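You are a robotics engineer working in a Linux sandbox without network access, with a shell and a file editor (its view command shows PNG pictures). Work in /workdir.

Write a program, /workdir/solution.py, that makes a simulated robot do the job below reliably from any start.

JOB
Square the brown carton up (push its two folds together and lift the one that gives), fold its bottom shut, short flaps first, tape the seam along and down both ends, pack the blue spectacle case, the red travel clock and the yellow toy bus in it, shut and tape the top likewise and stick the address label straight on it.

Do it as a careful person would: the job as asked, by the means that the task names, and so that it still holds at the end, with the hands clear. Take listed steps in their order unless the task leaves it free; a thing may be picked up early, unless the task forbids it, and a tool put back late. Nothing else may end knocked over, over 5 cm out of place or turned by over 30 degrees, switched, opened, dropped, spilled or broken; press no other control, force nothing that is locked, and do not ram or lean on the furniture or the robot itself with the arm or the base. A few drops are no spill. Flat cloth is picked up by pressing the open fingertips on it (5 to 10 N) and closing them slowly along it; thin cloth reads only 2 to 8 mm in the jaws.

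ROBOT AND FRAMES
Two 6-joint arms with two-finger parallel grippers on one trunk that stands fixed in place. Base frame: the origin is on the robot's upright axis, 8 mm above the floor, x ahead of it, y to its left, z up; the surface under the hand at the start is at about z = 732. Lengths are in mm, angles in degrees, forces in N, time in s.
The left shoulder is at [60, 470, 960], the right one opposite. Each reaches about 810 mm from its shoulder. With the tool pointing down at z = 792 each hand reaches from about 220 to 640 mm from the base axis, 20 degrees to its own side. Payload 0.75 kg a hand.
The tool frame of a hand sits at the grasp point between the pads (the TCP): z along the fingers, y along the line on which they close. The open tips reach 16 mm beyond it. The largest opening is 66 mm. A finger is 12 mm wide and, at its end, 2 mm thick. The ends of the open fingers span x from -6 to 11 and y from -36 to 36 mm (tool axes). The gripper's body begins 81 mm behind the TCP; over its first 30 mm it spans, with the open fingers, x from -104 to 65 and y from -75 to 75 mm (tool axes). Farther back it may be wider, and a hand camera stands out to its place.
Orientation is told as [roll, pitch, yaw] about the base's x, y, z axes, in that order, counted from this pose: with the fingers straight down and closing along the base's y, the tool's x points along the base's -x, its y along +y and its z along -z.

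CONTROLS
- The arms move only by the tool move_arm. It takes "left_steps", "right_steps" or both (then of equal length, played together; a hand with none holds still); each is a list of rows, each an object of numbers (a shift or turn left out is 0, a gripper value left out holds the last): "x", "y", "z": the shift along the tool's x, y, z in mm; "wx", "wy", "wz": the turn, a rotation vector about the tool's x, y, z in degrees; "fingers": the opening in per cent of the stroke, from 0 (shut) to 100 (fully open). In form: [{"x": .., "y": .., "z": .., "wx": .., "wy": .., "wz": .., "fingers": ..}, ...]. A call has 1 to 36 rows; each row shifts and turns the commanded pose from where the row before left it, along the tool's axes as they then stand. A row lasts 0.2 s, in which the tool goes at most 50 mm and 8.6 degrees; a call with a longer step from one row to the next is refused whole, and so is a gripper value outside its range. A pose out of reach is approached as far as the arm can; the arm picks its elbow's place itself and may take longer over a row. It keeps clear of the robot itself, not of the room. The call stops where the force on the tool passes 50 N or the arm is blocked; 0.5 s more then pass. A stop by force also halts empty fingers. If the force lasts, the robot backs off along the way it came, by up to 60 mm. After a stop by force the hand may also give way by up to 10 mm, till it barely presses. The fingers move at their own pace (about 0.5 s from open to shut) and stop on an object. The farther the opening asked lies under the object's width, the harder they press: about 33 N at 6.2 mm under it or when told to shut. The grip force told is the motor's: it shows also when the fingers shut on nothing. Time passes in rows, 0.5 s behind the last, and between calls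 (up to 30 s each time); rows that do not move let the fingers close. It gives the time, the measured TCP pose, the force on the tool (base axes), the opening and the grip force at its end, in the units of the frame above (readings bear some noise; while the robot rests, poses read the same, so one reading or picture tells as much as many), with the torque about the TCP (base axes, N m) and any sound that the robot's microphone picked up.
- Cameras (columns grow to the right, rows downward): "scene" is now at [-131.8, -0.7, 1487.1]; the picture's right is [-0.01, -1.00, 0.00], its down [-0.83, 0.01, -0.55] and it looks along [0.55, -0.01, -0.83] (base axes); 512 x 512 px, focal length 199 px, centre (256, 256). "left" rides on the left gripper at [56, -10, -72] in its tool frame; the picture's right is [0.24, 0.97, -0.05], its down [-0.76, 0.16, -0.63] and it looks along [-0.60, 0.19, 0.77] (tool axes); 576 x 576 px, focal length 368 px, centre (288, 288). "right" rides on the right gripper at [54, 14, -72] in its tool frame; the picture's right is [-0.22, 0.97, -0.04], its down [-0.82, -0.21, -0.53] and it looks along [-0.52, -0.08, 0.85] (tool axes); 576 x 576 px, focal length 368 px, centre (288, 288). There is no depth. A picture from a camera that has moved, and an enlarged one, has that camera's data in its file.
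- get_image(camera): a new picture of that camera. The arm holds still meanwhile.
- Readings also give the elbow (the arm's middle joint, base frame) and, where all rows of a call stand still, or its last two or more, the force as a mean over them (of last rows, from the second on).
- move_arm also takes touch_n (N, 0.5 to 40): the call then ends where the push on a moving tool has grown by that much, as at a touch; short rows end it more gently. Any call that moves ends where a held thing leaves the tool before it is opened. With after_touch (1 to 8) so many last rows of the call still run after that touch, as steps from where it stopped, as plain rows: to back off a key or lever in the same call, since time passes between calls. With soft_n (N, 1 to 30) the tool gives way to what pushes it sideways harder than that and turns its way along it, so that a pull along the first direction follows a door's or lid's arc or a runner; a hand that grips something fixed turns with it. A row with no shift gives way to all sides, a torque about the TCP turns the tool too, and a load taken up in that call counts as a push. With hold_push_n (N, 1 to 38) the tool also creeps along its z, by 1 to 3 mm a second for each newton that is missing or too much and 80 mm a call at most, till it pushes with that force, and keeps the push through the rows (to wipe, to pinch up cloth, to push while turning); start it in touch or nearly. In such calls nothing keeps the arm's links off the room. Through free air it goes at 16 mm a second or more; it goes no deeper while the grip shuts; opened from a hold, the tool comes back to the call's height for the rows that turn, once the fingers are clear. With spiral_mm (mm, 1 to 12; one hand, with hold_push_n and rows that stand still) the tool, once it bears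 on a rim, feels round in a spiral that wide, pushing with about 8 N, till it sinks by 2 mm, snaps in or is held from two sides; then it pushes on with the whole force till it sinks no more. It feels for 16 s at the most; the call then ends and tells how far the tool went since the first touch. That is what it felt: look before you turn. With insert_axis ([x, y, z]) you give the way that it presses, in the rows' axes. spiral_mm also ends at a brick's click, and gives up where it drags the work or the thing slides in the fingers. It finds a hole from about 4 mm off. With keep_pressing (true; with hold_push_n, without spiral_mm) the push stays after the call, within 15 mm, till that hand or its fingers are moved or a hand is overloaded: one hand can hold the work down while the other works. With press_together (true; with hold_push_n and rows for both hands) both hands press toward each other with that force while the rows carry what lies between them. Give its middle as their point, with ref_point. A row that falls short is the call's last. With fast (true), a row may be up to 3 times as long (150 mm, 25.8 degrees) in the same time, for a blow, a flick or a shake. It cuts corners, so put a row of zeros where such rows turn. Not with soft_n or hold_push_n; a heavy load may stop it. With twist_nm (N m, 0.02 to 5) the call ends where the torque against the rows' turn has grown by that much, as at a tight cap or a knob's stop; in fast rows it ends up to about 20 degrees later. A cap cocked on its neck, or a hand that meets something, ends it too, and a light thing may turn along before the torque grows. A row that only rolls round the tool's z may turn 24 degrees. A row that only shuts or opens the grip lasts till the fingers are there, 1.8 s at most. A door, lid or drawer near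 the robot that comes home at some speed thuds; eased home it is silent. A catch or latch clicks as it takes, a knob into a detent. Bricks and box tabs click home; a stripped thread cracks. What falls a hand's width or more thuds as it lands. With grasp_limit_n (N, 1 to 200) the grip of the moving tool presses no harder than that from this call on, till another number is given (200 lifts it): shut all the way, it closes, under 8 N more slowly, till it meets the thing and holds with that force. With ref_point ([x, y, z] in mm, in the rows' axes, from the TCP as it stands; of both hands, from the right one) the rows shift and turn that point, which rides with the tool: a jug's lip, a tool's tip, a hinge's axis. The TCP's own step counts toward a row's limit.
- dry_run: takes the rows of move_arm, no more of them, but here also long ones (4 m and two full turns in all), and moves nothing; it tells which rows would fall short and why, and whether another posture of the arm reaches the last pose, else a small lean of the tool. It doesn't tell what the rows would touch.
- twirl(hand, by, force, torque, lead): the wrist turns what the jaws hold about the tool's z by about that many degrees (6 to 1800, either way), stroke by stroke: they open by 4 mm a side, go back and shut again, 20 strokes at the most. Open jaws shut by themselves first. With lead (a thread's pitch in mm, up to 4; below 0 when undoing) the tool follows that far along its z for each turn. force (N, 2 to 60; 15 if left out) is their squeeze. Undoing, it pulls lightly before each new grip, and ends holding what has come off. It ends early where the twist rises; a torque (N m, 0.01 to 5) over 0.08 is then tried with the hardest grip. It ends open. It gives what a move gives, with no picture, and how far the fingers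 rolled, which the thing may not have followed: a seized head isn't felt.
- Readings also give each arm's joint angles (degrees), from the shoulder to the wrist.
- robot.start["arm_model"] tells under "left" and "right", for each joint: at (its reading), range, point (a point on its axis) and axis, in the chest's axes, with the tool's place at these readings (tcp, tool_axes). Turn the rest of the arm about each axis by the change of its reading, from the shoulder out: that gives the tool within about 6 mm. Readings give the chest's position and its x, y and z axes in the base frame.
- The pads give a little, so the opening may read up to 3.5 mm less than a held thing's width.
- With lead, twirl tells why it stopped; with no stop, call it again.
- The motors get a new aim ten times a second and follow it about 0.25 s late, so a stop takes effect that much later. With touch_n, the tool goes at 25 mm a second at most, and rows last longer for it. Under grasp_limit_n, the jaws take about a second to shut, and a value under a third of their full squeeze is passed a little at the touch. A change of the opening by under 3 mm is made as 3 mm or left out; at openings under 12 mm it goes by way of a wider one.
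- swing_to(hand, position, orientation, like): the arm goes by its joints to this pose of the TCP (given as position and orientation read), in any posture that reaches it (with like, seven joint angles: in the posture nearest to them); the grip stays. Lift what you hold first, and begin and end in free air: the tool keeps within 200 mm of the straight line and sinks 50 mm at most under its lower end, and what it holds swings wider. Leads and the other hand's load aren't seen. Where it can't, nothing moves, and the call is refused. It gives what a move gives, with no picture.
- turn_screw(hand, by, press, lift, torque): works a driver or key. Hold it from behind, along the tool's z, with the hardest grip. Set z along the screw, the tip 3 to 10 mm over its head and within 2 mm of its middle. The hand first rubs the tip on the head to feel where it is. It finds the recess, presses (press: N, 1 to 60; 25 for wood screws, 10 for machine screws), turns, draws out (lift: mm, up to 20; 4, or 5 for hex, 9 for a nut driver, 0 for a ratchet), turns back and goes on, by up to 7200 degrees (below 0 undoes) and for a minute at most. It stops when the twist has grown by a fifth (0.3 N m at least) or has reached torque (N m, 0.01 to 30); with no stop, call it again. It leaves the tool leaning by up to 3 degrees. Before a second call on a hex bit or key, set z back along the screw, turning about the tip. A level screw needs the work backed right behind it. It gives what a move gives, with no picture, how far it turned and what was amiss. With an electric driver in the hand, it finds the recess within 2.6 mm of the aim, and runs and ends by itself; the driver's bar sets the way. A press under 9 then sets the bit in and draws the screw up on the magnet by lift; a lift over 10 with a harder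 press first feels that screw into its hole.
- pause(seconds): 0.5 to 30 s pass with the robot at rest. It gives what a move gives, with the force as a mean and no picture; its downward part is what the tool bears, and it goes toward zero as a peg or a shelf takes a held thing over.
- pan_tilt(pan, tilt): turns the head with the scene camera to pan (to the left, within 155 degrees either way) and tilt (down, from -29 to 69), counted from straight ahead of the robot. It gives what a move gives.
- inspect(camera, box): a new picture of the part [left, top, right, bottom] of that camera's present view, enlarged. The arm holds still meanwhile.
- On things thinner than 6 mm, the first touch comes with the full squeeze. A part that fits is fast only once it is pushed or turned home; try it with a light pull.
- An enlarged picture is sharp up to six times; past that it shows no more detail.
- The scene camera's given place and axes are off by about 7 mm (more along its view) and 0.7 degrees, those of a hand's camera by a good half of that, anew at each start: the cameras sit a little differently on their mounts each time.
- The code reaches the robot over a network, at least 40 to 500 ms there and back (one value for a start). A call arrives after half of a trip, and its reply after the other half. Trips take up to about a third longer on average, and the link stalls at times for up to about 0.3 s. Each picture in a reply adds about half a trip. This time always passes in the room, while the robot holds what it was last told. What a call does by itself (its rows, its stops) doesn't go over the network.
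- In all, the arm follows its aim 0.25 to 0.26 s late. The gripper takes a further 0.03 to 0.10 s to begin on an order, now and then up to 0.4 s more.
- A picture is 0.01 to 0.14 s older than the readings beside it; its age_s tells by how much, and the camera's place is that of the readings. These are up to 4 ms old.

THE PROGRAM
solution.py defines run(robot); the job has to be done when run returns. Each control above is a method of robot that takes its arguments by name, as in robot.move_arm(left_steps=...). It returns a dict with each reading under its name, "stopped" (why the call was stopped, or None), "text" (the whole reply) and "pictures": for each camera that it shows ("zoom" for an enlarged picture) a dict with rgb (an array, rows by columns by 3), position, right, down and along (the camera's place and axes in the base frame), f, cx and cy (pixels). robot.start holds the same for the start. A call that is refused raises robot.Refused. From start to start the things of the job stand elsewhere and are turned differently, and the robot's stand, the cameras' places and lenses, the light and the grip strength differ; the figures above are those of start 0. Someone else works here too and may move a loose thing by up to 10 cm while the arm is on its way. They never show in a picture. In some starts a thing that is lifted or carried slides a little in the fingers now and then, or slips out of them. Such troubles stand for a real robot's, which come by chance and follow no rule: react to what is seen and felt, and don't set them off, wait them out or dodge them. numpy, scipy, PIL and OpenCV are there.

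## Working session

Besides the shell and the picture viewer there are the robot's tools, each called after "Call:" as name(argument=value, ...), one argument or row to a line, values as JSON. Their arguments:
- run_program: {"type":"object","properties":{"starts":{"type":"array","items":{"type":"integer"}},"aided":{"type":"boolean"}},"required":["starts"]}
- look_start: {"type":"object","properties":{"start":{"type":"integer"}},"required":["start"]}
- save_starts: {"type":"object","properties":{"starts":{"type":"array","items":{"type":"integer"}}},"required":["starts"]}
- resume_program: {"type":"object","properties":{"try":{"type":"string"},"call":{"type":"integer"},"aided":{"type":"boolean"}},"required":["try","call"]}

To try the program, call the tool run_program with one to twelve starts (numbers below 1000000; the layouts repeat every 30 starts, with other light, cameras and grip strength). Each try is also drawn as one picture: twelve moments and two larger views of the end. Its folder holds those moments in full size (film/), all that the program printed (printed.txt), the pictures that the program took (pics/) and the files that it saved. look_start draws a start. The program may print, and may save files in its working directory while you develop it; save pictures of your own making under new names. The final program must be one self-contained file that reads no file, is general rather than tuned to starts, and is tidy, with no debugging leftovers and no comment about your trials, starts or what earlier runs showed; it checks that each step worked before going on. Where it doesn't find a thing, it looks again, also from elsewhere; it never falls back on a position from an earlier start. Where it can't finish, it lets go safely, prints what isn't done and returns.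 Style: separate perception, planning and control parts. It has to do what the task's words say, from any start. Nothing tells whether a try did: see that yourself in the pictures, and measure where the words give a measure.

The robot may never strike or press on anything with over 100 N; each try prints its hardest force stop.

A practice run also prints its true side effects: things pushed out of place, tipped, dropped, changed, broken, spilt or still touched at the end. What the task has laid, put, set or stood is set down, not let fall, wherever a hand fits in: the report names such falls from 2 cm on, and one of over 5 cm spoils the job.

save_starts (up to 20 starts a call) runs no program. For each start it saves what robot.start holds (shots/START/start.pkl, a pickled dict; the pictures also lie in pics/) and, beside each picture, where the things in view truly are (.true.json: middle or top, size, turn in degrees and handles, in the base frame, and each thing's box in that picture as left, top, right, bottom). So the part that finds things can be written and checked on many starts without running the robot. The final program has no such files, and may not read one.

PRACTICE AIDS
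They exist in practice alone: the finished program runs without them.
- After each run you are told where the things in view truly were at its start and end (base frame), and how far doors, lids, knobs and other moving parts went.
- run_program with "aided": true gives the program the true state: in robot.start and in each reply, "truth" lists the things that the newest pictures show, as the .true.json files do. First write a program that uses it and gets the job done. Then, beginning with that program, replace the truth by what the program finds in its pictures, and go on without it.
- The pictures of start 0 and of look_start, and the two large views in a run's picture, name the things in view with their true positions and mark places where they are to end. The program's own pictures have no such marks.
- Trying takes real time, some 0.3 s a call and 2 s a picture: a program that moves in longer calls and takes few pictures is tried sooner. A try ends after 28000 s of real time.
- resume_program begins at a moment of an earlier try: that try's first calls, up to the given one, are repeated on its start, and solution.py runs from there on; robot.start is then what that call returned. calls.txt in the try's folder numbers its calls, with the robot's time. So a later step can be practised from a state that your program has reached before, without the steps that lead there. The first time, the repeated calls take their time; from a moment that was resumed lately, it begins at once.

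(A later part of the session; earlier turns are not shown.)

Call:
run_program(
  starts=[10],
  aided=true,
)

```text
start 10: the program ran to its end; ended at 49 s after 36 calls; force stops 1, the hardest at 54 N; side effects: none; picture: runs/005_start10/film.png
truly, at the start (base frame, mm): brown carton middle [402.0, -170.0, 748.0], turned -109.0 degrees; blue spectacle case middle [388.0, 142.0, 763.0], turned 30.0 degrees; brown carton inside top [359.0, -156.0, 819.0], turned -109.0 degrees; red travel clock middle [526.0, 250.0, 760.0], turned 143.0 degrees; yellow toy bus middle [367.0, 28.0, 766.0], turned 27.0 degrees; address label middle [551.0, 71.0, 821.0], turned -95.0 degrees; brown carton left wall middle [413.0, -137.0, 754.0], turned to 2.0 degrees (shut 90.0, open 0.0); brown carton left bottom flap middle [335.0, -110.0, 754.0], turned to 0.0 degrees (shut 90.0, open 0.0); brown carton front bottom flap middle [320.0, -142.0, 748.0], turned to 0.0 degrees (shut 90.0, open 0.0); brown carton back wall middle [357.0, -303.0, 756.0], turned to 178.0 degrees (shut 90.0, open 0.0); brown carton back bottom flap middle [275.0, -275.0, 756.0], turned to 0.0 degrees (shut 90.0, open 0.0); brown carton left top flap middle [491.0, -163.0, 754.0], turned to 0.0 degrees (shut 90.0, open 0.0); brown carton front top flap middle [483.0, -198.0, 748.0], turned to 0.0 degrees (shut 90.0, open 0.0); brown carton back top flap middle [438.0, -330.0, 756.0], turned to 0.0 degrees (shut 90.0, open 0.0); label feeder middle [577.0, 68.0, 783.0], turned -95.0 degrees; red tape gun middle [456.0, -530.0, 775.0], turned -2.0 degrees
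truly, at the end (base frame, mm): brown carton middle [402.0, -170.0, 748.0], turned -109.0 degrees; blue spectacle case middle [388.0, 142.0, 763.0], turned 30.0 degrees; brown carton inside top [359.0, -156.0, 819.0], turned -109.0 degrees; red travel clock middle [526.0, 250.0, 760.0], turned 143.0 degrees; yellow toy bus middle [367.0, 28.0, 766.0], turned 27.0 degrees; address label middle [551.0, 71.0, 821.0], turned -95.0 degrees; red tape gun middle [456.0, -530.0, 775.0], turned -2.0 degrees; brown carton back top flap middle [438.0, -330.0, 756.0], turned to 0.0 degrees (shut 90.0, open 0.0); brown carton back wall middle [357.0, -303.0, 756.0], turned to 178.0 degrees (shut 90.0, open 0.0); brown carton back bottom flap middle [275.0, -275.0, 756.0], turned to 0.0 degrees (shut 90.0, open 0.0)
truly, parts that move: brown carton left wall turns from 90 (shut) to 0 (open) degrees: 2 at the start, 2 to 2 on the way, 2 at the end; brown carton left bottom flap turns from 90 (shut) to 0 (open) degrees: 0 at the start, 0 to 0 on the way, 0 at the end; brown carton front bottom flap turns from 90 (shut) to 0 (open) degrees: 0 at the start, 0 to 0 on the way, 0 at the end; brown carton back wall turns from 90 (shut) to 0 (open) degrees: 178 at the start, 178 to 178 on the way, 178 at the end; brown carton back bottom flap turns from 90 (shut) to 0 (open) degrees: 0 at the start, 0 to 0 on the way, 0 at the end; brown carton left top flap turns from 90 (shut) to 0 (open) degrees: 0 at the start, 0 to 0 on the way, 0 at the end; brown carton front top flap turns from 90 (shut) to 0 (open) degrees: 0 at the start, 0 to 0 on the way, 0 at the end; brown carton back top flap turns from 90 (shut) to 0 (open) degrees: 0 at the start, 0 to 0 on the way, 0 at the end
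ops so far: 1, the hardest at 54 N']
780        t=40.7 r p=[346.1, -697.0, 787.7] lag=[-3.9, 3.0, 7.7] rlag=[0.8, 1.0, 0.2] F=[0.4, 0.2, -1.6] w=0.0/0.0 q=[-38, 23, 116, 0, 43, -39]
   >> None ['stops so far: 1, the hardest at 54 N']
800        t=42.0 r p=[345.6, -698.1, 806.2] lag=[-4.4, 1.9, 6.2] rlag=[0.9, 1.1, 0.2] F=[0.5, 0.9, -2.0] w=0.0/0.0 q=[-39, 20, 115, 0, 46, -39]
   >> stopped in row 2 (right hand): the force on the tool changed by as much as was asked; the commanded pose now lies on the row's line, as far along as the tool got ['stops so far: 1, the hardest at 54 N', "stopped in row 2 (right hand): the force on the tool changed by as much as was asked; the commanded pose now lies on the row's line, as far along as the tool got"]
touch      t=45.3 r p=[351.5, -702.9, 761.5] lag=[-4.4, 1.9, 6.2] rlag=[0.9, 1.1, 0.2] F=[-0.1, 1.3, 5.5] w=0.0/0.0 q=[-39, 27, 116, 0, 37, -39]
clock: 45.3
left_position: [352.9, 448.4, 1093.9]
left_orientation: [0.2, 1.1, -0.1]
left_force: [-0.7, 0.9, 0.1]
left_torque: [0.01, 0.04, 0.02]
left_gripper_width: 66.0
left_gripper_force: 0.0
left_joint angles: [4.3, -11.4, 0.0, 96.1, -0.1, 96.4, 4.1]
left_elbow: [59.0, 470.1, 1265.9]
right_position: [351.5, -702.9, 761.5]
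right_orientation: [-0.1, -0.5, 0.2]
right_force: [-0.1, 1.3, 5.5]
right_torque: [-0.02, -0.01, -0.02]
right_gripper_width: 0.0
right_gripper_force: 0.0
right_joint angles: [-38.7, 27.1, 0.0, 115.5, 0.3, 36.9, -39.2]
right_elbow: [208.0, -589.0, 1200.0]
right joints allow a turn about the tool's z of: [210.0, -130.0]
chest position: [-0.0, 0.1, 959.8]
chest axes: [[1.0, 0.0, 0.0001], [0.0, 1.0, -0.0002], [-0.0001, 0.0002, 1.0]]
head pan, tilt: [0.1, 57.5]
stops so far: 1, the hardest at 54 N
stopped in row 2 (right hand): the force on the tool changed by as much as was asked; the commanded pose now lies on the row's line, as far along as the tool got
   >> None ['stops so far: 1, the hardest at 54 N']
hold       t=46.5 r p=[351.5, -702.9, 761.5] lag=[-4.4, 1.9, 6.2] rlag=[0.9, 1.1, 0.2] F=[-1.1, -0.4, 5.4] w=0.0/0.1 q=[-39, 27, 116, 0, 37, -39]
   >> None ['stops so far: 1, the hardest at 54 N']
up         t=47.8 r p=[348.5, -699.8, 786.1] lag=[-7.4, 5.0, 0.8] rlag=[1.6, 1.9, 0.1] F=[-0.2, 0.9, -1.9] w=0.0/0.1 q=[-39, 23, 115, 0, 42, -39]
   >> None ['stops so far: 1, the hardest at 54 N']
up         t=49.0 r p=[348.7, -700.1, 816.0] lag=[-7.2, 4.7, 0.7] rlag=[1.7, 2.0, 0.1] F=[0.0, -0.6, -1.5] w=0.0/0.0 q=[-39, 19, 114, 0, 47, -39]
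real 34.433678150177
```

```bash
cd /workdir/runs/005_start10; python3 ../../dev/mont.py 3 512 h?.png; head -c 2500 printed.txt
```

```text
           t=2.0 l p=[352.8, 448.5, 1094.1] lag=[2.8, -1.5, -5.9] rlag=[0.2, 1.2, -0.0] F=[2.1, -0.9, 1.2] w=66.0/0.0 q=[4, -11, 96, 0, 97, 4]
left hand would fall short: row 2 (row 2: joint 5 at its end (1 is at the shoulder); short by 699.0 mm and 0.0 degrees; no clear posture reaches the last pose from here)
{'stopped': None, 'text': 'every row is in reach', 'every row is in reach': '', 'truth': [{'name': 'brown carton', 'centre': [402.0, -170.0, 748.0], 'size': [210.0, 101.0, 4.0], 'yaw': -109.0, 'tilt': 0, 'foot_top_z': [746.0, 749.0]}, {'name': 'blue spectacle case', 'centre': [388.0, 142.0, 763.0], 'size': [156.0, 56.0, 33.0], 'yaw': 30.0, 'tilt': 0, 'foot_top_z': [746.0, 779.0]}, {'name': 'brown carton inside', 'top': [359.0, -156.0, 819.0], 'size': [198.0, 128.0], 'yaw': -109.0}, {'name': 'red travel clock', 'centre': [526.0, 250.0, 760.0], 'size': [54.0, 54.0, 27.0], 'yaw': 143.0, 'tilt': 0, 'foot_top_z': [746.0, 773.0]}, {'name': 'yellow toy bus', 'centre': [367.0, 28.0, 766.0], 'size': [99.0, 42.0, 40.0], 'yaw': 27.0, 'tilt': 0, 'foot_top_z': [746.0, 785.0]}, {'name': 'address label', 'centre': [551.0, 71.0, 821.0], 'size': [76.0, 114.0, 0.0], 'yaw': -95.0, 'tilt': 0, 'foot_top_z': [820.0, 822.0]}, {'name': 'brown carton left wall', 'centre': [413.0, -137.0, 754.0], 'moves': 'turns', 'axis': [-0.95, 0.32, 0.0], 'pivot': [390.0, -203.0, 755.0], 'now': 2.0, 'shut_open': [90.0, 0.0]}, {'name': 'brown carton left bottom flap', 'centre': [335.0, -110.0, 754.0], 'handles': [[302.0, -123.0, 755.0]], 'moves': 'turns', 'axis': [-0.32, -0.95, 0.03], 'pivot': [369.0, -122.0, 754.0], 'now': 0.0, 'shut_open': [90.0, 0.0]}, {'name':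 'brown carton front bottom flap', 'centre': [320.0, -142.0, 748.0], 'handles': [[305.0, -102.0, 748.0]], 'moves': 'turns', 'axis': [0.32, 0.95, 0.0], 'pivot': [354.0, -154.0, 748.0], 'now': 0.0, 'shut_open': [90.0, 0.0]}, {'name': 'brown carton back wall', 'centre': [357.0, -303.0, 756.0], 'moves': 'turns', 'axis': [-0.95, 0.32, 0.0], 'pivot': [323.0, -402.0, 754.0], 'now': 178.0, 'shut_open': [90.0, 0.0]}, {'name': 'brown carton back bottom flap', 'centre': [275.0, -275.0, 756.0], 'handles': [[238.0, -298.0, 756.0]], 'moves': 'turns', 'axis': [-0.32, -0.95, 0.0], 'pivot': [309.0, -286.0, 756.0], 'now': 0.0, 'shut_open': [90.0, 0.0]}, {'name': 'brown carton left top flap', 'centre': [491.0, -163.0, 754.0], 'handles': [[517.0, -172.0, 754.0]], 'moves': 'turns', 'axis': [0.32, 0.95, -0.03], 'pivot': [457.0, -152.0, 754.0], 'now': 0
```

View /workdir/tmp/m.png

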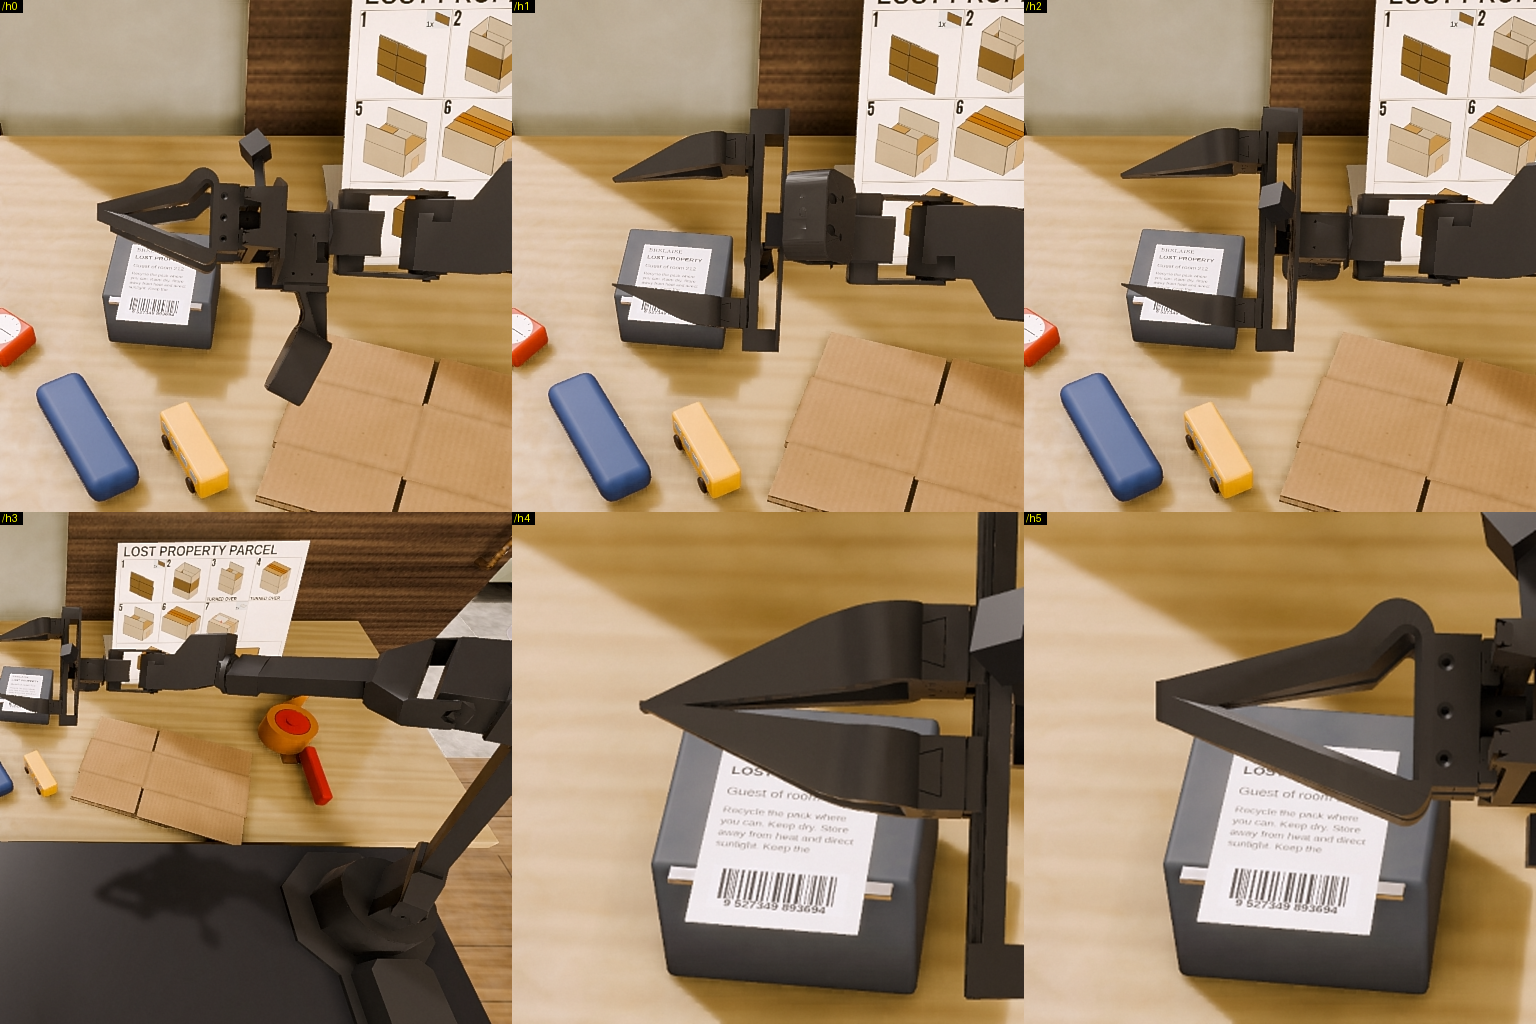

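```bash
cd /workdir/runs/005_start10; grep -v truth printed.txt | cut -c1-330 | grep -v "None \['stops" | head -28; python3 - <<'E'
import sys; sys.path.insert(0,'/workdir/dev')
from base import *
# rough gripper outline
def back(p,uv,P0,n):
    d=p['along']+(uv[0]-p['cx'])/p['f']*p['right']+(uv[1]-p['cy'])/p['f']*p['down']
    return p['position']+d*((P0-p['position'])@n)/(d@n)
p=pickle.load(open('h0.pkl','rb')); P=np.array([300,0,1100.]); v=unit(P-p['position']); R=frame([0,1,0],y=v)
tip=back(p,(98,210),P-33*v,v)
for n,uv,off in [('tip',(98,210),-33),('f+',(200,170),-50),('f-',(205,268),-50),('cam',(255,128),14),('cam2',(240,142),14),('rail+',(265,182),-70),('rail-',(265,250),-70),('d405a',(265,390),0),('d405b',(300,404),0),('d405c',(330,347),0),('d405d',(298,330),0),('motor',(328,288),0),('motor2',(257,288),0),('motor3',(330,210),0)]:
    print(n,f1(R.T@(back(p,uv,P+off*v,v)-tip)+[2,-33,16]))
p=pickle.load(open('h5.pkl','rb'))
tip=back(p,(133,188),P,v)
for uv,off in [((133,170),0),((133,206),0),((320,120),-15),((372,87),-20),((405,125),-20),((380,310),-20),((405,290),-20),((470,130),-20),((470,290),-20)]:
    print(uv,f1(R.T@(back(p,uv,P+off*v,v)-tip)+[0,0,16]))
p=pickle.load(open('h4.pkl','rb'));R=frame([0,1,0],x=-v)
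tip=back(p,(128,195),P,v)
for uv,off in [((200,165),0),((280,122),-10),((350,92),-20),((410,90),-20),((200,198),0),((400,180),-15),((400,225),-20),((340,300),0)]:
    print(uv,f1(R.T@(back(p,uv,P+off*v,v)-tip)+[0,0,16]))
E
```

```text
           t=2.0 l p=[352.8, 448.5, 1094.1] lag=[2.8, -1.5, -5.9] rlag=[0.2, 1.2, -0.0] F=[2.1, -0.9, 1.2] w=66.0/0.0 q=[4, -11, 96, 0, 97, 4]
left hand would fall short: row 2 (row 2: joint 5 at its end (1 is at the shoulder); short by 699.0 mm and 0.0 degrees; no clear posture reaches the last pose from here)
           t=5.4 r p=[303.6, 68.8, 1093.6] lag=[3.6, -1.2, -6.4] rlag=[-0.7, -0.5, -0.3] F=[0.3, -0.3, 0.7] w=66.0/0.1 q=[54, 18, 98, 121, 42, 91]
           t=10.0 r p=[297.2, 72.1, 1091.8] lag=[-2.8, 2.1, -8.2] rlag=[-0.7, 0.8, 0.2] F=[-0.6, 0.2, 0.2] w=66.0/0.0 q=[55, 18, 99, -58, -42, 2]
           t=14.6 r p=[297.3, 71.9, 1092.6] lag=[-2.7, 1.9, -7.4] rlag=[-0.8, -0.3, 0.4] F=[-0.4, 0.2, 0.5] w=66.0/0.0 q=[55, 18, 98, 121, 42, 2]
           t=22.3 r p=[349.3, -696.4, 840.7] lag=[-0.7, 3.6, -9.3] rlag=[1.0, 1.2, -0.1] F=[0.8, -1.9, -0.4] w=0.0/25.5 q=[-38, 16, 113, 0, 52, -38]
800        t=23.8 r p=[350.6, -698.7, 796.9] lag=[0.6, 1.3, -3.1] rlag=[0.4, 0.4, -0.0] F=[0.3, -0.4, 0.9] w=0.0/25.6 q=[-38, 22, 115, 0, 44, -38]
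785        t=25.1 r p=[351.2, -699.2, 782.2] lag=[1.2, 0.8, -2.8] rlag=[0.4, 0.4, -0.0] F=[1.2, -0.5, 0.4] w=0.0/25.5 q=[-38, 24, 115, 0, 41, -38]
780        t=26.3 r p=[350.4, -698.4, 777.2] lag=[0.4, 1.6, -2.8] rlag=[0.4, 0.5, -0.0] F=[0.3, -0.5, 0.4] w=0.0/25.3 q=[-38, 25, 115, 0, 40, -38]
775        t=27.5 r p=[349.4, -697.7, 773.1] lag=[-0.6, 2.3, -1.9] rlag=[0.3, 0.4, -0.0] F=[0.6, 1.0, 1.6] w=0.0/25.8 q=[-38, 25, 116, 0, 40, -38]
770        t=28.7 r p=[349.5, -697.9, 768.3] lag=[-0.5, 2.1, -1.7] rlag=[0.4, 0.4, -0.0] F=[0.6, -0.7, 0.8] w=0.0/25.7 q=[-38, 26, 116, 0, 39, -38]
765        t=29.9 r p=[349.4, -697.7, 761.8] lag=[-0.6, 2.3, -3.2] rlag=[0.3, 0.4, -0.0] F=[1.1, -0.3, 0.7] w=0.0/25.9 q=[-38, 27, 116, 0, 38, -38]
760        t=31.2 r p=[349.6, -697.9, 761.4] lag=[-0.4, 2.1, 1.4] rlag=[0.3, 0.4, -0.0] F=[-2.9, 1.2, 12.7] w=0.0/25.4 q=[-38, 27, 116, 0, 38, -38]
755        t=32.4 r p=[349.7, -698.1, 761.0] lag=[-0.3, 1.9, 6.0] rlag=[0.2, 0.3, 0.1] F=[-6.5, 5.2, 24.1] w=0.0/25.8 q=[-38, 27, 116, 0, 38, -38]
750        t=33.6 r p=[350.0, -698.3, 760.6] lag=[0.0, 1.7, 10.6] rlag=[0.2, 0.3, 0.1] F=[-10.4, 7.8, 32.7] w=0.0/25.9 q=[-38, 27, 116, 0, 37, -38]
745        t=34.8 r p=[350.1, -698.4, 760.4] lag=[0.1, 1.6, 15.4] rlag=[0.2, 0.2, 0.1] F=[-13.0, 9.5, 40.6] w=0.0/25.4 q=[-38, 27, 116, 0, 37, -38]
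   >> stopped in row 3 (right hand): the force on the tool passed its limit at 54 N (the readings are from after the stop); the commanded pose is now the measured one ['stops so far: 1, the hardest at 54 N', 'stopped in row 3 (right hand): the force on the tool passed its limit at 54 N (the readings are from after the stop); the
740        t=35.9 r p=[350.4, -696.3, 761.6] lag=[0.1, 1.6, 15.4] rlag=[0.2, 0.2, 0.1] F=[-0.8, 1.3, 2.3] w=0.0/0.0 q=[-38, 27, 116, 0, 37, -38]
750        t=37.1 r p=[349.0, -696.6, 762.0] lag=[-1.0, 3.4, 12.0] rlag=[0.4, 0.5, 0.1] F=[-2.2, 0.3, 0.0] w=0.0/0.0 q=[-38, 27, 116, 0, 38, -38]
760        t=38.3 r p=[347.3, -695.2, 767.3] lag=[-2.7, 4.8, 7.3] rlag=[0.9, 1.1, 0.1] F=[1.1, 0.2, -1.4] w=0.0/0.0 q=[-38, 26, 116, 0, 39, -38]
770        t=39.5 r p=[346.9, -696.7, 778.2] lag=[-3.1, 3.3, 8.2] rlag=[0.8, 1.0, 0.1] F=[0.0, 0.2, -1.4] w=0.0/0.0 q=[-38, 24, 116, 0, 41, -39]
780        t=40.7 r p=[346.1, -697.0, 787.7] lag=[-3.9, 3.0, 7.7] rlag=[0.8, 1.0, 0.2] F=[0.4, 0.2, -1.6] w=0.0/0.0 q=[-38, 23, 116, 0, 43, -39]
800        t=42.0 r p=[345.6, -698.1, 806.2] lag=[-4.4, 1.9, 6.2] rlag=[0.9, 1.1, 0.2] F=[0.5, 0.9, -2.0] w=0.0/0.0 q=[-39, 20, 115, 0, 46, -39]
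   >> stopped in row 2 (right hand): the force on the tool changed by as much as was asked; the commanded pose now lies on the row's line, as far along as the tool got ['stops so far: 1, the hardest at 54 N', "stopped in row 2 (right hand): the force on the tool changed by as much as was asked; the commanded pose now lies on the
touch      t=45.3 r p=[351.5, -702.9, 761.5] lag=[-4.4, 1.9, 6.2] rlag=[0.9, 1.1, 0.2] F=[-0.1, 1.3, 5.5] w=0.0/0.0 q=[-39, 27, 116, 0, 37, -39]
clock: 45.3
left_position: [352.9, 448.4, 1093.9]
left_orientation: [0.2, 1.1, -0.1]
tip [2.0, -33.0, 16.0]
f+ [23.6, -50.0, -47.5]
f- [-32.4, -50.0, -50.3]
cam [55.4, 14.0, -82.7]
cam2 [46.9, 14.0, -73.0]
rail+ [15.3, -70.0, -84.9]
rail- [-22.0, -70.0, -85.6]
d405a [-114.8, -0.0, -91.5]
d405b [-124.6, -0.0, -116.1]
d405c [-85.2, 0.0, -135.5]
d405d [-73.8, -0.0, -113.3]
motor [-45.9, -0.0, -132.6]
motor2 [-46.0, 0.0, -84.9]
motor3 [3.8, -0.0, -132.0]
(133, 170) [4.7, 0.0, 15.8]
(133, 206) [-4.7, 0.0, 16.2]
(320, 120) [16.6, -15.0, -35.8]
(372, 87) [24.4, -20.0, -49.6]
(405, 125) [15.1, -20.0, -58.2]
(380, 310) [-31.7, -20.0, -51.5]
(405, 290) [-26.5, -20.0, -58.2]
(470, 130) [13.9, -20.0, -75.2]
(470, 290) [-26.5, -20.0, -75.5]
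(200, 165) [-0.0, 7.8, -3.9]
(280, 122) [10.0, 18.2, -26.4]
(350, 92) [20.0, 25.0, -45.3]
(410, 90) [20.0, 25.5, -60.9]
(200, 198) [-0.0, -0.8, -3.6]
(400, 180) [15.0, 3.4, -58.3]
(400, 225) [20.0, -8.1, -58.3]
(340, 300) [0.0, -27.7, -41.6]
```

```bash
cd /workdir; cat >> dev/lib0.py <<'E'
def back(p,uv,P0,n=(0,0,1)):
    uv=np.asarray(uv,float); n=np.asarray(n,float)
    if np.isscalar(P0): P0=np.array([0,0,P0])
    d=p['along']+(uv[...,:1]-p['cx'])/p['f']*p['right']+(uv[...,1:]-p['cy'])/p['f']*p['down']
    return p['position']+d*(((P0-p['position'])@n)/(d@n))[...,None]
E
sed -i "s/'left joints', 'right joints'))\]/'left joints', 'right joints', 'stops so far', 'stopped in'))]/; s/if extra: print('   >>', r\['stopped'\], extra)/if extra or r['stopped']: print('   >>', r['stopped'], extra)/" dev/kin0.py
cat dev/lib0.py dev/kin0.py > dev/base.py
cd runs/004_start10; python3 - <<'E'
import sys; sys.path.insert(0,'/workdir/dev')
from base import *
import cv2
p=pickle.load(open('g1.pkl','rb'))
# ortho at z=800
X,Y=np.meshgrid(np.arange(640,420,-0.25),np.arange(-440,-600,-0.25),indexing='ij')
uv=project(p,np.stack([X,Y,X*0+800],-1)).astype(np.float32)
a=cv2.remap(p['rgb'],uv[...,0],uv[...,1],cv2.INTER_CUBIC)
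a=(255*(a/255.)**0.6).astype(np.uint8)
p2=pickle.load(open('g2.pkl','rb')); b=cv2.resize(p2['rgb'][160:380,180:360],(720,880),interpolation=cv2.INTER_CUBIC); b=(255*(b/255.)**0.5).astype(np.uint8)
Image.fromarray(np.hstack([a,b])).save('/workdir/tmp/m.png')
p=pickle.load(open('g0.pkl','rb'))
for n,uv,z in [('roller',(353,126),800),('rollerR',(366,126),800),('hub',(291,240),804),('rollL',(236,241),799),('rollR',(347,241),799),('hubL',(253,241),799),('h0L',(311,300),797),('h0R',(331,300),797),('h1L',(312,429),797),('h1R',(332,429),797),('blade',(328,145),800)]:
    print(n,f1(back(p,uv,z)))
p=pickle.load(open('gun.pkl','rb'))
for n,uv,z in [('roller',(334,583-512),800),('hub',(290,690-512),804),('rollL',(198,680-512),799),('rollR',(371,708-512),799),('h0',(346,780-512),797),('h1',(404,945-512),797)]:
    print(n,f1(back(p,uv,z)))
E
cd /workdir; cat dev/base.py > solution.py; cat >> solution.py <<'E'
def run(robot):
    b=Bot(robot)
    b.snap('scene','s0')
    T=b.T; c=T['brown carton']; z0=c['foot_top_z'][0]
    ex=Rz(c['yaw'])[:,0]; ey=Rz(c['yaw'])[:,1]; up=np.array([0,0,1.])
    O=np.array([*c['centre'][:2],z0])-105*ex   # left fold
    def state(tag):
        b.snap('right',tag+'r'); b.zoom(O+150*ex+[0,0,50],250,tag)
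        print(tag,{n[13:]:t['now'] for n,t in b.T.items() if 'now' in t},b.T['brown carton']['centre'],b.T['brown carton']['yaw'],b.T['brown carton']['tilt'])
        b.st('left'); b.st('right')
    RL=frame(-up*np.cos(np.radians(20))+ex*np.sin(np.radians(20)),x=-ey)
    RR=frame(-up*np.cos(np.radians(30))-ex*np.sin(np.radians(30)),x=-ey)
    def tcp(tip,R): return tip-16*R[:,2]
    L=O-12*ex; Rr=O+365*ex
    b.swing('left',tcp(L+120*up,RL),RL); b.swing('right',tcp(Rr+120*up,RR),RR)
    b.move(left=(tcp(L+25*up,RL),RL,0),right=(tcp(Rr+25*up,RR),RR,0))
    b.settle('left',tcp(L+25*up,RL),RL); b.settle('right',tcp(Rr+25*up,RR),RR)
    state('a0')
    b.by('left',[0,0,-40],touch_n=4); b.by('right',[0,0,-40],touch_n=4)
    state('a1')
    b.move(left=(b.cmd['left'][0]+12*ex,),right=(b.cmd['right'][0]-22*ex,),step=4)
    state('a2')
    H=b.cmd['right'][0]-133*ex
    for k,(a0,a1) in enumerate([(0,15),(15,40),(40,60)]):
        b.move(right=[(H+128*(ex*np.cos(np.radians(a))+up*np.sin(np.radians(a))),) for a in range(a0+5,a1+1,5)],step=6)
        state(f'b{k}')
E
```

```text
roller [602.1, -595.2, 800.0]
rollerR [602.1, -607.5, 800.0]
hub [493.9, -536.0, 804.0]
rollL [493.5, -483.2, 799.0]
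rollR [493.3, -589.9, 799.0]
hubL [493.5, -499.5, 799.0]
h0L [436.4, -555.4, 797.0]
h0R [436.4, -574.9, 797.0]
h1L [309.4, -556.4, 797.0]
h1R [309.3, -576.0, 797.0]
blade [584.3, -571.4, 800.0]
roller [607.9, -616.9, 800.0]
hub [502.1, -549.6, 804.0]
rollL [515.8, -494.6, 799.0]
rollR [490.8, -602.3, 799.0]
h0 [431.0, -566.3, 797.0]
h1 [305.4, -557.5, 797.0]
```

View /workdir/tmp/m.png

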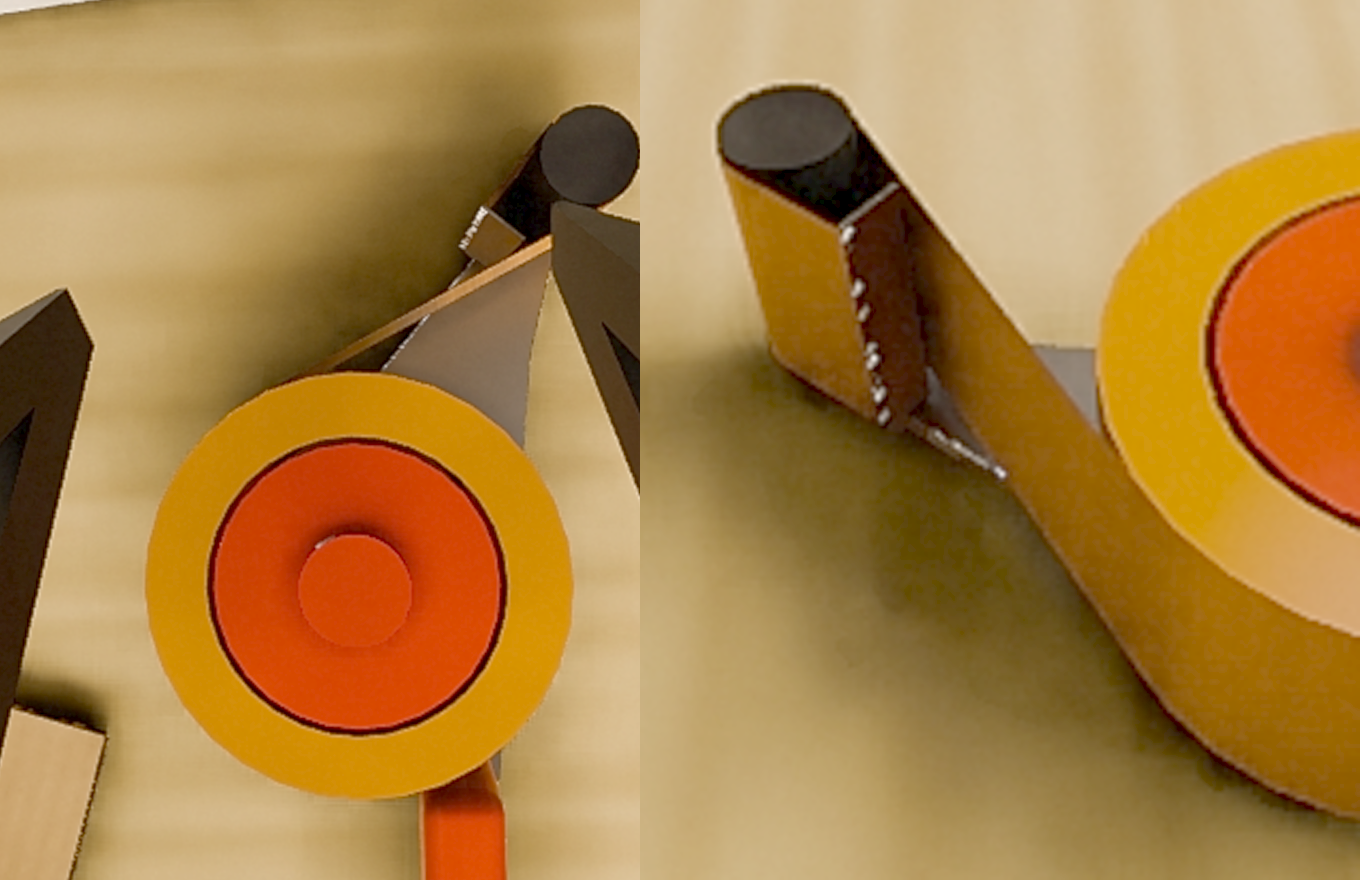

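Call:
run_program(
  starts=[10],
  aided=true,
)

```text
start 10: the program crashed; ended at 0 s after 2 calls; force stops 0; side effects: none; picture: runs/006_start10/film.png
truly, at the start (base frame, mm): brown carton middle [402.0, -170.0, 748.0], turned -109.0 degrees; blue spectacle case middle [388.0, 142.0, 763.0], turned 30.0 degrees; brown carton inside top [359.0, -156.0, 819.0], turned -109.0 degrees; red travel clock middle [526.0, 250.0, 760.0], turned 143.0 degrees; yellow toy bus middle [367.0, 28.0, 766.0], turned 27.0 degrees; address label middle [551.0, 71.0, 821.0], turned -95.0 degrees; brown carton left wall middle [413.0, -137.0, 754.0], turned to 2.0 degrees (shut 90.0, open 0.0); brown carton left bottom flap middle [335.0, -110.0, 754.0], turned to 0.0 degrees (shut 90.0, open 0.0); brown carton front bottom flap middle [320.0, -142.0, 748.0], turned to 0.0 degrees (shut 90.0, open 0.0); brown carton back wall middle [357.0, -303.0, 756.0], turned to 178.0 degrees (shut 90.0, open 0.0); brown carton back bottom flap middle [275.0, -275.0, 756.0], turned to 0.0 degrees (shut 90.0, open 0.0); brown carton left top flap middle [491.0, -163.0, 754.0], turned to 0.0 degrees (shut 90.0, open 0.0); brown carton front top flap middle [483.0, -198.0, 748.0], turned to 0.0 degrees (shut 90.0, open 0.0); brown carton back top flap middle [438.0, -330.0, 756.0], turned to 0.0 degrees (shut 90.0, open 0.0); label feeder middle [577.0, 68.0, 783.0], turned -95.0 degrees; red tape gun middle [456.0, -530.0, 775.0], turned -2.0 degrees
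truly, at the end (base frame, mm): brown carton middle [402.0, -170.0, 748.0], turned -109.0 degrees; blue spectacle case middle [388.0, 142.0, 763.0], turned 30.0 degrees; brown carton inside top [359.0, -156.0, 819.0], turned -109.0 degrees; red travel clock middle [526.0, 250.0, 760.0], turned 143.0 degrees; yellow toy bus middle [367.0, 28.0, 766.0], turned 27.0 degrees; address label middle [551.0, 71.0, 821.0], turned -95.0 degrees; brown carton left wall middle [413.0, -137.0, 754.0], turned to 2.0 degrees (shut 90.0, open 0.0); brown carton left bottom flap middle [335.0, -110.0, 754.0], turned to 0.0 degrees (shut 90.0, open 0.0); brown carton front bottom flap middle [320.0, -142.0, 748.0], turned to 0.0 degrees (shut 90.0, open 0.0); brown carton back wall middle [357.0, -303.0, 756.0], turned to 178.0 degrees (shut 90.0, open 0.0); brown carton back bottom flap middle [275.0, -275.0, 756.0], turned to 0.0 degrees (shut 90.0, open 0.0); brown carton left top flap middle [491.0, -163.0, 754.0], turned to 0.0 degrees (shut 90.0, open 0.0); brown carton front top flap middle [483.0, -198.0, 748.0], turned to 0.0 degrees (shut 90.0, open 0.0); brown carton back top flap middle [438.0, -330.0, 756.0], turned to 0.0 degrees (shut 90.0, open 0.0); label feeder middle [577.0, 68.0, 783.0], turned -95.0 degrees; red tape gun middle [456.0, -530.0, 775.0], turned -2.0 degrees
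truly, parts that move: brown carton left wall turns from 90 (shut) to 0 (open) degrees: 2 at the start, 2 to 2 on the way, 2 at the end; brown carton left bottom flap turns from 90 (shut) to 0 (open) degrees: 0 at the start, 0 to 0 on the way, 0 at the end; brown carton front bottom flap turns from 90 (shut) to 0 (open) degrees: 0 at the start, 0 to 0 on the way, 0 at the end; brown carton back wall turns from 90 (shut) to 0 (open) degrees: 178 at the start, 178 to 178 on the way, 178 at the end; brown carton back bottom flap turns from 90 (shut) to 0 (open) degrees: 0 at the start, 0 to 0 on the way, 0 at the end; brown carton left top flap turns from 90 (shut) to 0 (open) degrees: 0 at the start, 0 to 0 on the way, 0 at the end; brown carton front top flap turns from 90 (shut) to 0 (open) degrees: 0 at the start, 0 to 0 on the way, 0 at the end; brown carton back top flap turns from 90 (shut) to 0 (open) degrees: 0 at the start, 0 to 0 on the way, 0 at the end
Traceback (most recent call last):
  File "solution.py", line 171, in run
    b.swing('left',tcp(L+120*up,RL),RL); b.swing('right',tcp(Rr+120*up,RR),RR)
    ~~~~~~~^^^^^^^^^^^^^^^^^^^^^^^^^^^^
  File "solution.py", line 100, in swing
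    r = s.take(s.robot.swing_to(hand=h, position=[float(v) for v in p], orientation=[float(v) for v in rpy_from_R(R)], **kw))
               ~~~~~~~~~~~~~~~~^^^^^^^^^^^^^^^^^^^^^^^^^^^^^^^^^^^^^^^^^^^^^^^^^^^^^^^^^^^^^^^^^^^^^^^^^^^^^^^^^^^^^^^^^^^^^
Refused: it found no way there; nothing moved
```

```bash
cd /workdir; cat > dev/e1.py <<'E'
def run(robot):
    b=Bot(robot)
    b.snap('scene','s0')
    T=b.T; c=T['brown carton']; z0=c['foot_top_z'][0]
    ex=Rz(c['yaw'])[:,0]; ey=Rz(c['yaw'])[:,1]; up=np.array([0,0,1.])
    O=np.array([*c['centre'][:2],z0])-105*ex   # left fold
    def state(tag):
        b.snap('right',tag+'r'); b.zoom(O+150*ex+[0,0,50],250,tag)
        print(tag,{n[13:]:t['now'] for n,t in b.T.items() if 'now' in t and 'wall' in n},b.T['brown carton']['centre'],b.T['brown carton']['yaw'],b.T['brown carton']['tilt'])
        b.st('left'); b.st('right')
    RL=frame(-up*np.cos(np.radians(25))+ex*np.sin(np.radians(25)),x=-ey)
    RR=frame(-up*np.cos(np.radians(35))-ex*np.sin(np.radians(35)),x=-ey)
    def tcp(tip,R): return tip-16*R[:,2]
    L=O-12*ex; Rr=O+365*ex
    b.swing('right',tcp(Rr+120*up,RR),RR); b.swing('left',tcp(L+120*up,RL),RL); 
    b.move(left=(tcp(L+25*up,RL),RL,0),right=(tcp(Rr+25*up,RR),RR,0))
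    b.settle('left',tcp(L+25*up,RL),RL); b.settle('right',tcp(Rr+25*up,RR),RR)
    state('a0')
    b.by('left',[0,0,-40],touch_n=4); b.by('right',[0,0,-40],touch_n=4)
    state('a1')
    b.move(left=(b.cmd['left'][0]+12*ex,),right=(b.cmd['right'][0]-28*ex,),step=4)
    state('a2')
    H=b.cmd['right'][0]-128*ex
    for k,(a0,a1) in enumerate([(0,15),(15,40),(40,60)]):
        b.move(right=[(H+124*(ex*np.cos(np.radians(a))+up*np.sin(np.radians(a))),) for a in range(a0+5,a1+1,5)],step=6)
        state(f'b{k}')
    R2=frame(-up*np.cos(np.radians(60))-ex*np.sin(np.radians(60)),x=-ey)
    H=O+210*ex
    def arc(a): return (tcp(H+110*(ex*np.cos(np.radians(a))+up*np.sin(np.radians(a))),R2),R2)
    for k,A in enumerate([[65,70,80,90],[80,70,60,50],[60,70,80,90,100,110],[100,90,80,70,60],[70,80,90,100,110,120,130],[120,110,100,90,80,70,60]]):
        b.move(right=[arc(a) for a in A],step=10)
        state(f'c{k}')
    b.take(robot.pause(seconds=20)); state('c9')
E
cat dev/base.py dev/e1.py > solution.py
```

```text
(no output)
```

Call:
run_program(
  starts=[0],
  aided=true,
)

```text
start 0: the program ran to its end; ended at 71 s after 47 calls; force stops 0; side effects: the hand isn't clear of wj carton; picture: runs/007_start0/film.png
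truly, at the start (base frame, mm): brown carton middle [372.0, -144.0, 733.0], turned -93.0 degrees; blue spectacle case middle [333.0, 194.0, 751.0], turned -2.0 degrees; brown carton inside top [327.0, -141.0, 805.0], turned -93.0 degrees; red travel clock middle [341.0, 298.0, 744.0], turned -43.0 degrees; yellow toy bus middle [354.0, 102.0, 752.0], turned -39.0 degrees; address label middle [507.0, 48.0, 807.0], turned -120.0 degrees; brown carton left bottom flap middle [292.0, -104.0, 740.0], turned to 0.0 degrees (shut 90.0, open 0.0); brown carton front bottom flap middle [286.0, -139.0, 733.0], turned to 0.0 degrees (shut 90.0, open 0.0); label feeder middle [529.0, 35.0, 769.0], turned -120.0 degrees; brown carton left wall middle [374.0, -109.0, 740.0], turned to 2.0 degrees (shut 90.0, open 0.0); brown carton back bottom flap middle [277.0, -278.0, 742.0], turned to 0.0 degrees (shut 90.0, open 0.0); brown carton left top flap middle [456.0, -113.0, 740.0], turned to 0.0 degrees (shut 90.0, open 0.0); brown carton back wall middle [363.0, -283.0, 742.0], turned to 178.0 degrees (shut 90.0, open 0.0); brown carton front top flap middle [458.0, -149.0, 733.0], turned to 0.0 degrees (shut 90.0, open 0.0); brown carton back top flap middle [450.0, -288.0, 742.0], turned to 0.0 degrees (shut 90.0, open 0.0)
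truly, at the end (base frame, mm): brown carton middle [404.0, -110.0, 733.0], turned -98.0 degrees; blue spectacle case middle [333.0, 194.0, 751.0], turned -2.0 degrees; brown carton inside top [360.0, -103.0, 805.0], turned -98.0 degrees; red travel clock middle [341.0, 298.0, 744.0], turned -43.0 degrees; yellow toy bus middle [354.0, 102.0, 752.0], turned -39.0 degrees; address label middle [517.0, 63.0, 807.0], turned -114.0 degrees; brown carton left wall middle [409.0, -73.0, 753.0], turned to 12.9 degrees (shut 90.0, open 0.0); brown carton right wall middle [379.0, -282.0, 749.0], turned to 12.9 degrees (shut 90.0, open 0.0); brown carton left bottom flap middle [328.0, -61.0, 753.0], turned to 0.0 degrees (shut 90.0, open 0.0); brown carton left top flap middle [491.0, -85.0, 753.0], turned to 0.5 degrees (shut 90.0, open 0.0); brown carton back wall middle [385.0, -245.0, 769.0], turned to 167.1 degrees (shut 90.0, open 0.0); brown carton right bottom flap middle [298.0, -270.0, 749.0], turned to -0.0 degrees (shut 90.0, open 0.0); label feeder middle [541.0, 53.0, 769.0], turned -114.0 degrees; brown carton front bottom flap middle [319.0, -97.0, 734.0], turned to 0.3 degrees (shut 90.0, open 0.0); brown carton back top flap middle [470.0, -257.0, 769.0], turned to 0.0 degrees (shut 90.0, open 0.0); brown carton back bottom flap middle [299.0, -233.0, 769.0], turned to 0.0 degrees (shut 90.0, open 0.0)
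truly, parts that move: brown carton left bottom flap turns from 90 (shut) to 0 (open) degrees: 0 at the start, 0 to 0 on the way, 0 at the end; brown carton front bottom flap turns from 90 (shut) to 0 (open) degrees: 0 at the start, 0 to 0.3 on the way, 0.3 at the end; brown carton left wall turns from 90 (shut) to 0 (open) degrees: 2 at the start, 2 to 24.6 on the way, 12.9 at the end; brown carton back bottom flap turns from 90 (shut) to 0 (open) degrees: 0 at the start, 0 to 0 on the way, 0 at the end; brown carton left top flap turns from 90 (shut) to 0 (open) degrees: 0 at the start, 0 to 1.5 on the way, 0.5 at the end; brown carton back wall turns from 90 (shut) to 0 (open) degrees: 178 at the start, 155.4 to 178 on the way, 167.1 at the end; brown carton front top flap turns from 90 (shut) to 0 (open) degrees: 0 at the start, -0.6 to 0 on the way, -0.4 at the end; brown carton back top flap turns from 90 (shut) to 0 (open) degrees: 0 at the start, 0 to 0 on the way, 0 at the end
1 q=[2, 23, 133, 82, 58, -60]
c1 {'left wall': 2.1, 'back wall': 177.9, 'right wall': 2.1} [380.0, -127.0, 761.0] -93.0 15
           t=32.4 l p=[387.6, -15.7, 753.0] lag=[5.3, 20.0, -13.4] rlag=[2.5, 1.7, 0.7] F=[0.1, -0.7, -0.3] w=0.0/25.4 q=[51, 52, 71, 24, 42, 33]
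           t=32.4 r p=[363.4, -359.4, 814.7] lag=[1.3, -26.1, -9.6] rlag=[-1.7, 1.2, -3.8] F=[-1.5, 0.2, 0.0] w=0.0/25.3 q=[-12, 27, 133, 73, 62, -66]
c2 {'left wall': 2.1, 'back wall': 177.9, 'right wall': 2.1} [392.0, -112.0, 781.0] -93.0 27
           t=36.2 l p=[398.3, -7.2, 752.7] lag=[16.0, 28.5, -13.7] rlag=[2.9, 1.6, 1.6] F=[1.7, 4.7, 2.5] w=0.0/24.8 q=[49, 52, 71, 24, 43, 33]
           t=36.2 r p=[383.9, -276.9, 833.3] lag=[16.2, -51.8, -10.1] rlag=[-1.5, 0.6, -6.1] F=[-13.5, -27.6, 16.1] w=0.0/25.4 q=[5, 24, 132, 88, 56, -60]
c3 {'left wall': 2.1, 'back wall': 177.9, 'right wall': 2.1} [382.0, -127.0, 768.0] -93.0 19
           t=39.6 l p=[385.8, -17.0, 753.1] lag=[3.5, 18.7, -13.3] rlag=[2.5, 1.7, 0.4] F=[0.2, -0.3, 0.6] w=0.0/24.7 q=[51, 52, 71, 24, 42, 33]
           t=39.6 r p=[368.6, -345.5, 825.4] lag=[5.7, -27.9, -9.9] rlag=[-1.8, 0.7, -3.9] F=[0.6, -0.2, 0.2] w=0.0/26.2 q=[-9, 24, 133, 75, 62, -64]
   >> stopped in row 14 (right hand): the arm was blocked (hand on something outside); the commanded pose is now the measured one []
c4 {'left wall': 24.4, 'back wall': 155.6, 'right wall': 24.4} [411.0, -106.0, 761.0] -92.0 15
           t=44.2 l p=[413.7, 7.3, 752.5] lag=[31.4, 43.0, -13.9] rlag=[3.3, 1.7, 3.0] F=[0.6, 0.5, -0.4] w=0.0/25.0 q=[47, 52, 71, 24, 43, 32]
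           t=44.2 r p=[407.2, -271.4, 811.1] lag=[5.7, -27.9, -9.9] rlag=[-1.8, 0.7, -3.9] F=[2.3, -1.6, -1.4] w=0.0/25.9 q=[6, 29, 129, 94, 53, -63]
c5 {'left wall': 12.9, 'back wall': 167.1, 'right wall': 12.9} [404.0, -110.0, 733.0] -98.0 0
           t=49.2 l p=[418.2, 11.3, 752.2] lag=[35.9, 47.0, -14.2] rlag=[3.4, 1.8, 3.5] F=[-0.2, 0.0, 0.3] w=0.0/25.1 q=[47, 52, 71, 24, 43, 32]
           t=49.2 r p=[365.2, -340.4, 835.0] lag=[2.3, -22.8, -0.3] rlag=[-1.7, -0.4, -3.5] F=[1.5, 1.0, 1.2] w=0.0/25.6 q=[-8, 22, 134, 75, 62, -64]
c9 {'left wall': 12.9, 'back wall': 167.1, 'right wall': 12.9} [404.0, -110.0, 733.0] -98.0 0
           t=70.6 l p=[418.2, 11.2, 752.2] lag=[35.9, 46.9, -14.2] rlag=[3.4, 1.8, 3.5] F=[0.0, 0.7, 0.2] w=0.0/24.1 q=[47, 52, 71, 24, 43, 32]
           t=70.6 r p=[365.0, -340.3, 835.0] lag=[2.1, -22.7, -0.3] rlag=[-1.7, -0.4, -3.4] F=[0.7, -0.7, 0.7] w=0.0/25.6 q=[-8, 22, 134, 75, 62, -64]
```

```bash
cd /workdir/runs/007_start0; python3 ../../dev/mont.py 4 400 [abc]?.png; head -c 2800 printed.txt
```

```text
a0 {'left wall': 2.0, 'back wall': 178.0, 'right wall': 2.0} [372.0, -144.0, 733.0] -93.0 0
           t=9.3 l p=[378.0, -17.1, 766.0] lag=[-4.4, 5.9, -15.0] rlag=[1.5, 1.1, -0.0] F=[0.5, 0.4, -0.1] w=0.0/25.3 q=[51, 49, 74, 25, 41, 32]
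           t=9.3 r p=[357.2, -412.3, 767.9] lag=[-4.9, 1.7, -6.3] rlag=[-0.0, 1.2, 0.3] F=[1.3, -0.3, -0.7] w=0.0/26.3 q=[-11, 25, 132, 55, 44, -56]
   >> stopped in row 2 (left hand): the force on the tool changed by as much as was asked; the commanded pose now lies on the row's line, as far along as the tool got []
   >> stopped in row 2 (right hand): the force on the tool changed by as much as was asked; the commanded pose now lies on the row's line, as far along as the tool got []
a1 {'left wall': 2.0, 'back wall': 178.0, 'right wall': 2.0} [372.0, -144.0, 733.0] -93.0 0
           t=14.0 l p=[378.4, -17.6, 751.4] lag=[-4.5, 6.1, -15.0] rlag=[1.6, 1.1, -0.1] F=[-0.7, 1.1, 4.4] w=0.0/25.0 q=[51, 51, 74, 26, 40, 31]
           t=14.0 r p=[354.6, -411.8, 744.6] lag=[-4.7, 1.8, -6.2] rlag=[-0.0, 1.2, 0.2] F=[0.9, 0.6, -0.8] w=0.0/25.5 q=[-11, 29, 132, 59, 42, -60]
a2 {'left wall': 2.0, 'back wall': 178.0, 'right wall': 2.0} [373.0, -139.0, 733.0] -93.0 0
           t=16.9 l p=[380.9, -24.8, 754.0] lag=[-1.4, 10.9, -12.4] rlag=[1.8, 0.9, 0.1] F=[-1.8, 5.7, 2.0] w=0.0/24.8 q=[52, 52, 71, 24, 41, 33]
           t=16.9 r p=[357.6, -390.0, 744.7] lag=[-3.2, -4.3, -6.1] rlag=[-0.2, 1.2, -0.1] F=[1.8, -4.0, 0.3] w=0.0/25.5 q=[-7, 29, 132, 62, 40, -59]
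b0 {'left wall': 2.0, 'back wall': 178.0, 'right wall': 2.0} [375.0, -138.0, 742.0] -93.0 5
           t=19.5 l p=[382.3, -23.3, 754.0] lag=[-0.0, 12.4, -12.4] rlag=[1.9, 1.0, 0.2] F=[-3.2, 9.6, 6.5] w=0.0/25.2 q=[52, 52, 71, 24, 41, 33]
           t=19.5 r p=[360.7, -387.8, 774.1] lag=[-0.5, -10.4, -8.8] rlag=[-0.8, 1.0, -1.1] F=[0.4, -6.7, -1.6] w=0.0/25.8 q=[-6, 23, 133, 58, 42, -52]
b1 {'left wall': 2.0, 'back wall': 178.0, 'right wall': 2.0} [377.0, -134.0, 757.0] -92.0 13
           t=22.9 l p=[382.9, -21.3, 753.5] lag=[0.6, 14.4, -12.9] rlag=[2.2, 1.3, 0.2] F=[-4.5, 13.1, 9.8] w=0.0/24.8 q=[51, 52, 71, 24, 42, 33]
           t=22.9 r p=[366.2, -379.2, 822.2] lag=[3.7, -26.5, -8.3] rlag=[-1.8, 0.6, -3.5] F=[-1.7, -18.0, 1.3] w=0.0/25.2 q=[-4, 13, 133, 52, 45, -38]
   >> stopped in row 8 (right hand): the arm was blocked (hand on something outside); the commanded pose is now the measured one []
b2 {'left wall': 2.0, 'back wall': 178.0, 'right wall': 2.0} [384.0, -127.0, 765.0] -90.0 17
           t=26.1 l p=[387.4, -15.9, 753.2] lag=[5.1, 19.8, -13.2] rlag=[2.6, 1.7, 0.6] F=[0.6, -0.3, -0.9] w=0.0/24.9 q=[51, 52, 71, 24, 42, 33]
           t=26.1 r p=[379.6, -367.8, 850.7] lag=[3.7, -26.5, -8.3] rlag=[-1.8, 0.6, -3.5] F=[0.1, -0.5, 1.1] w=0.0/26.4 q=[-1, 9, 131, 49, 45, -2
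```

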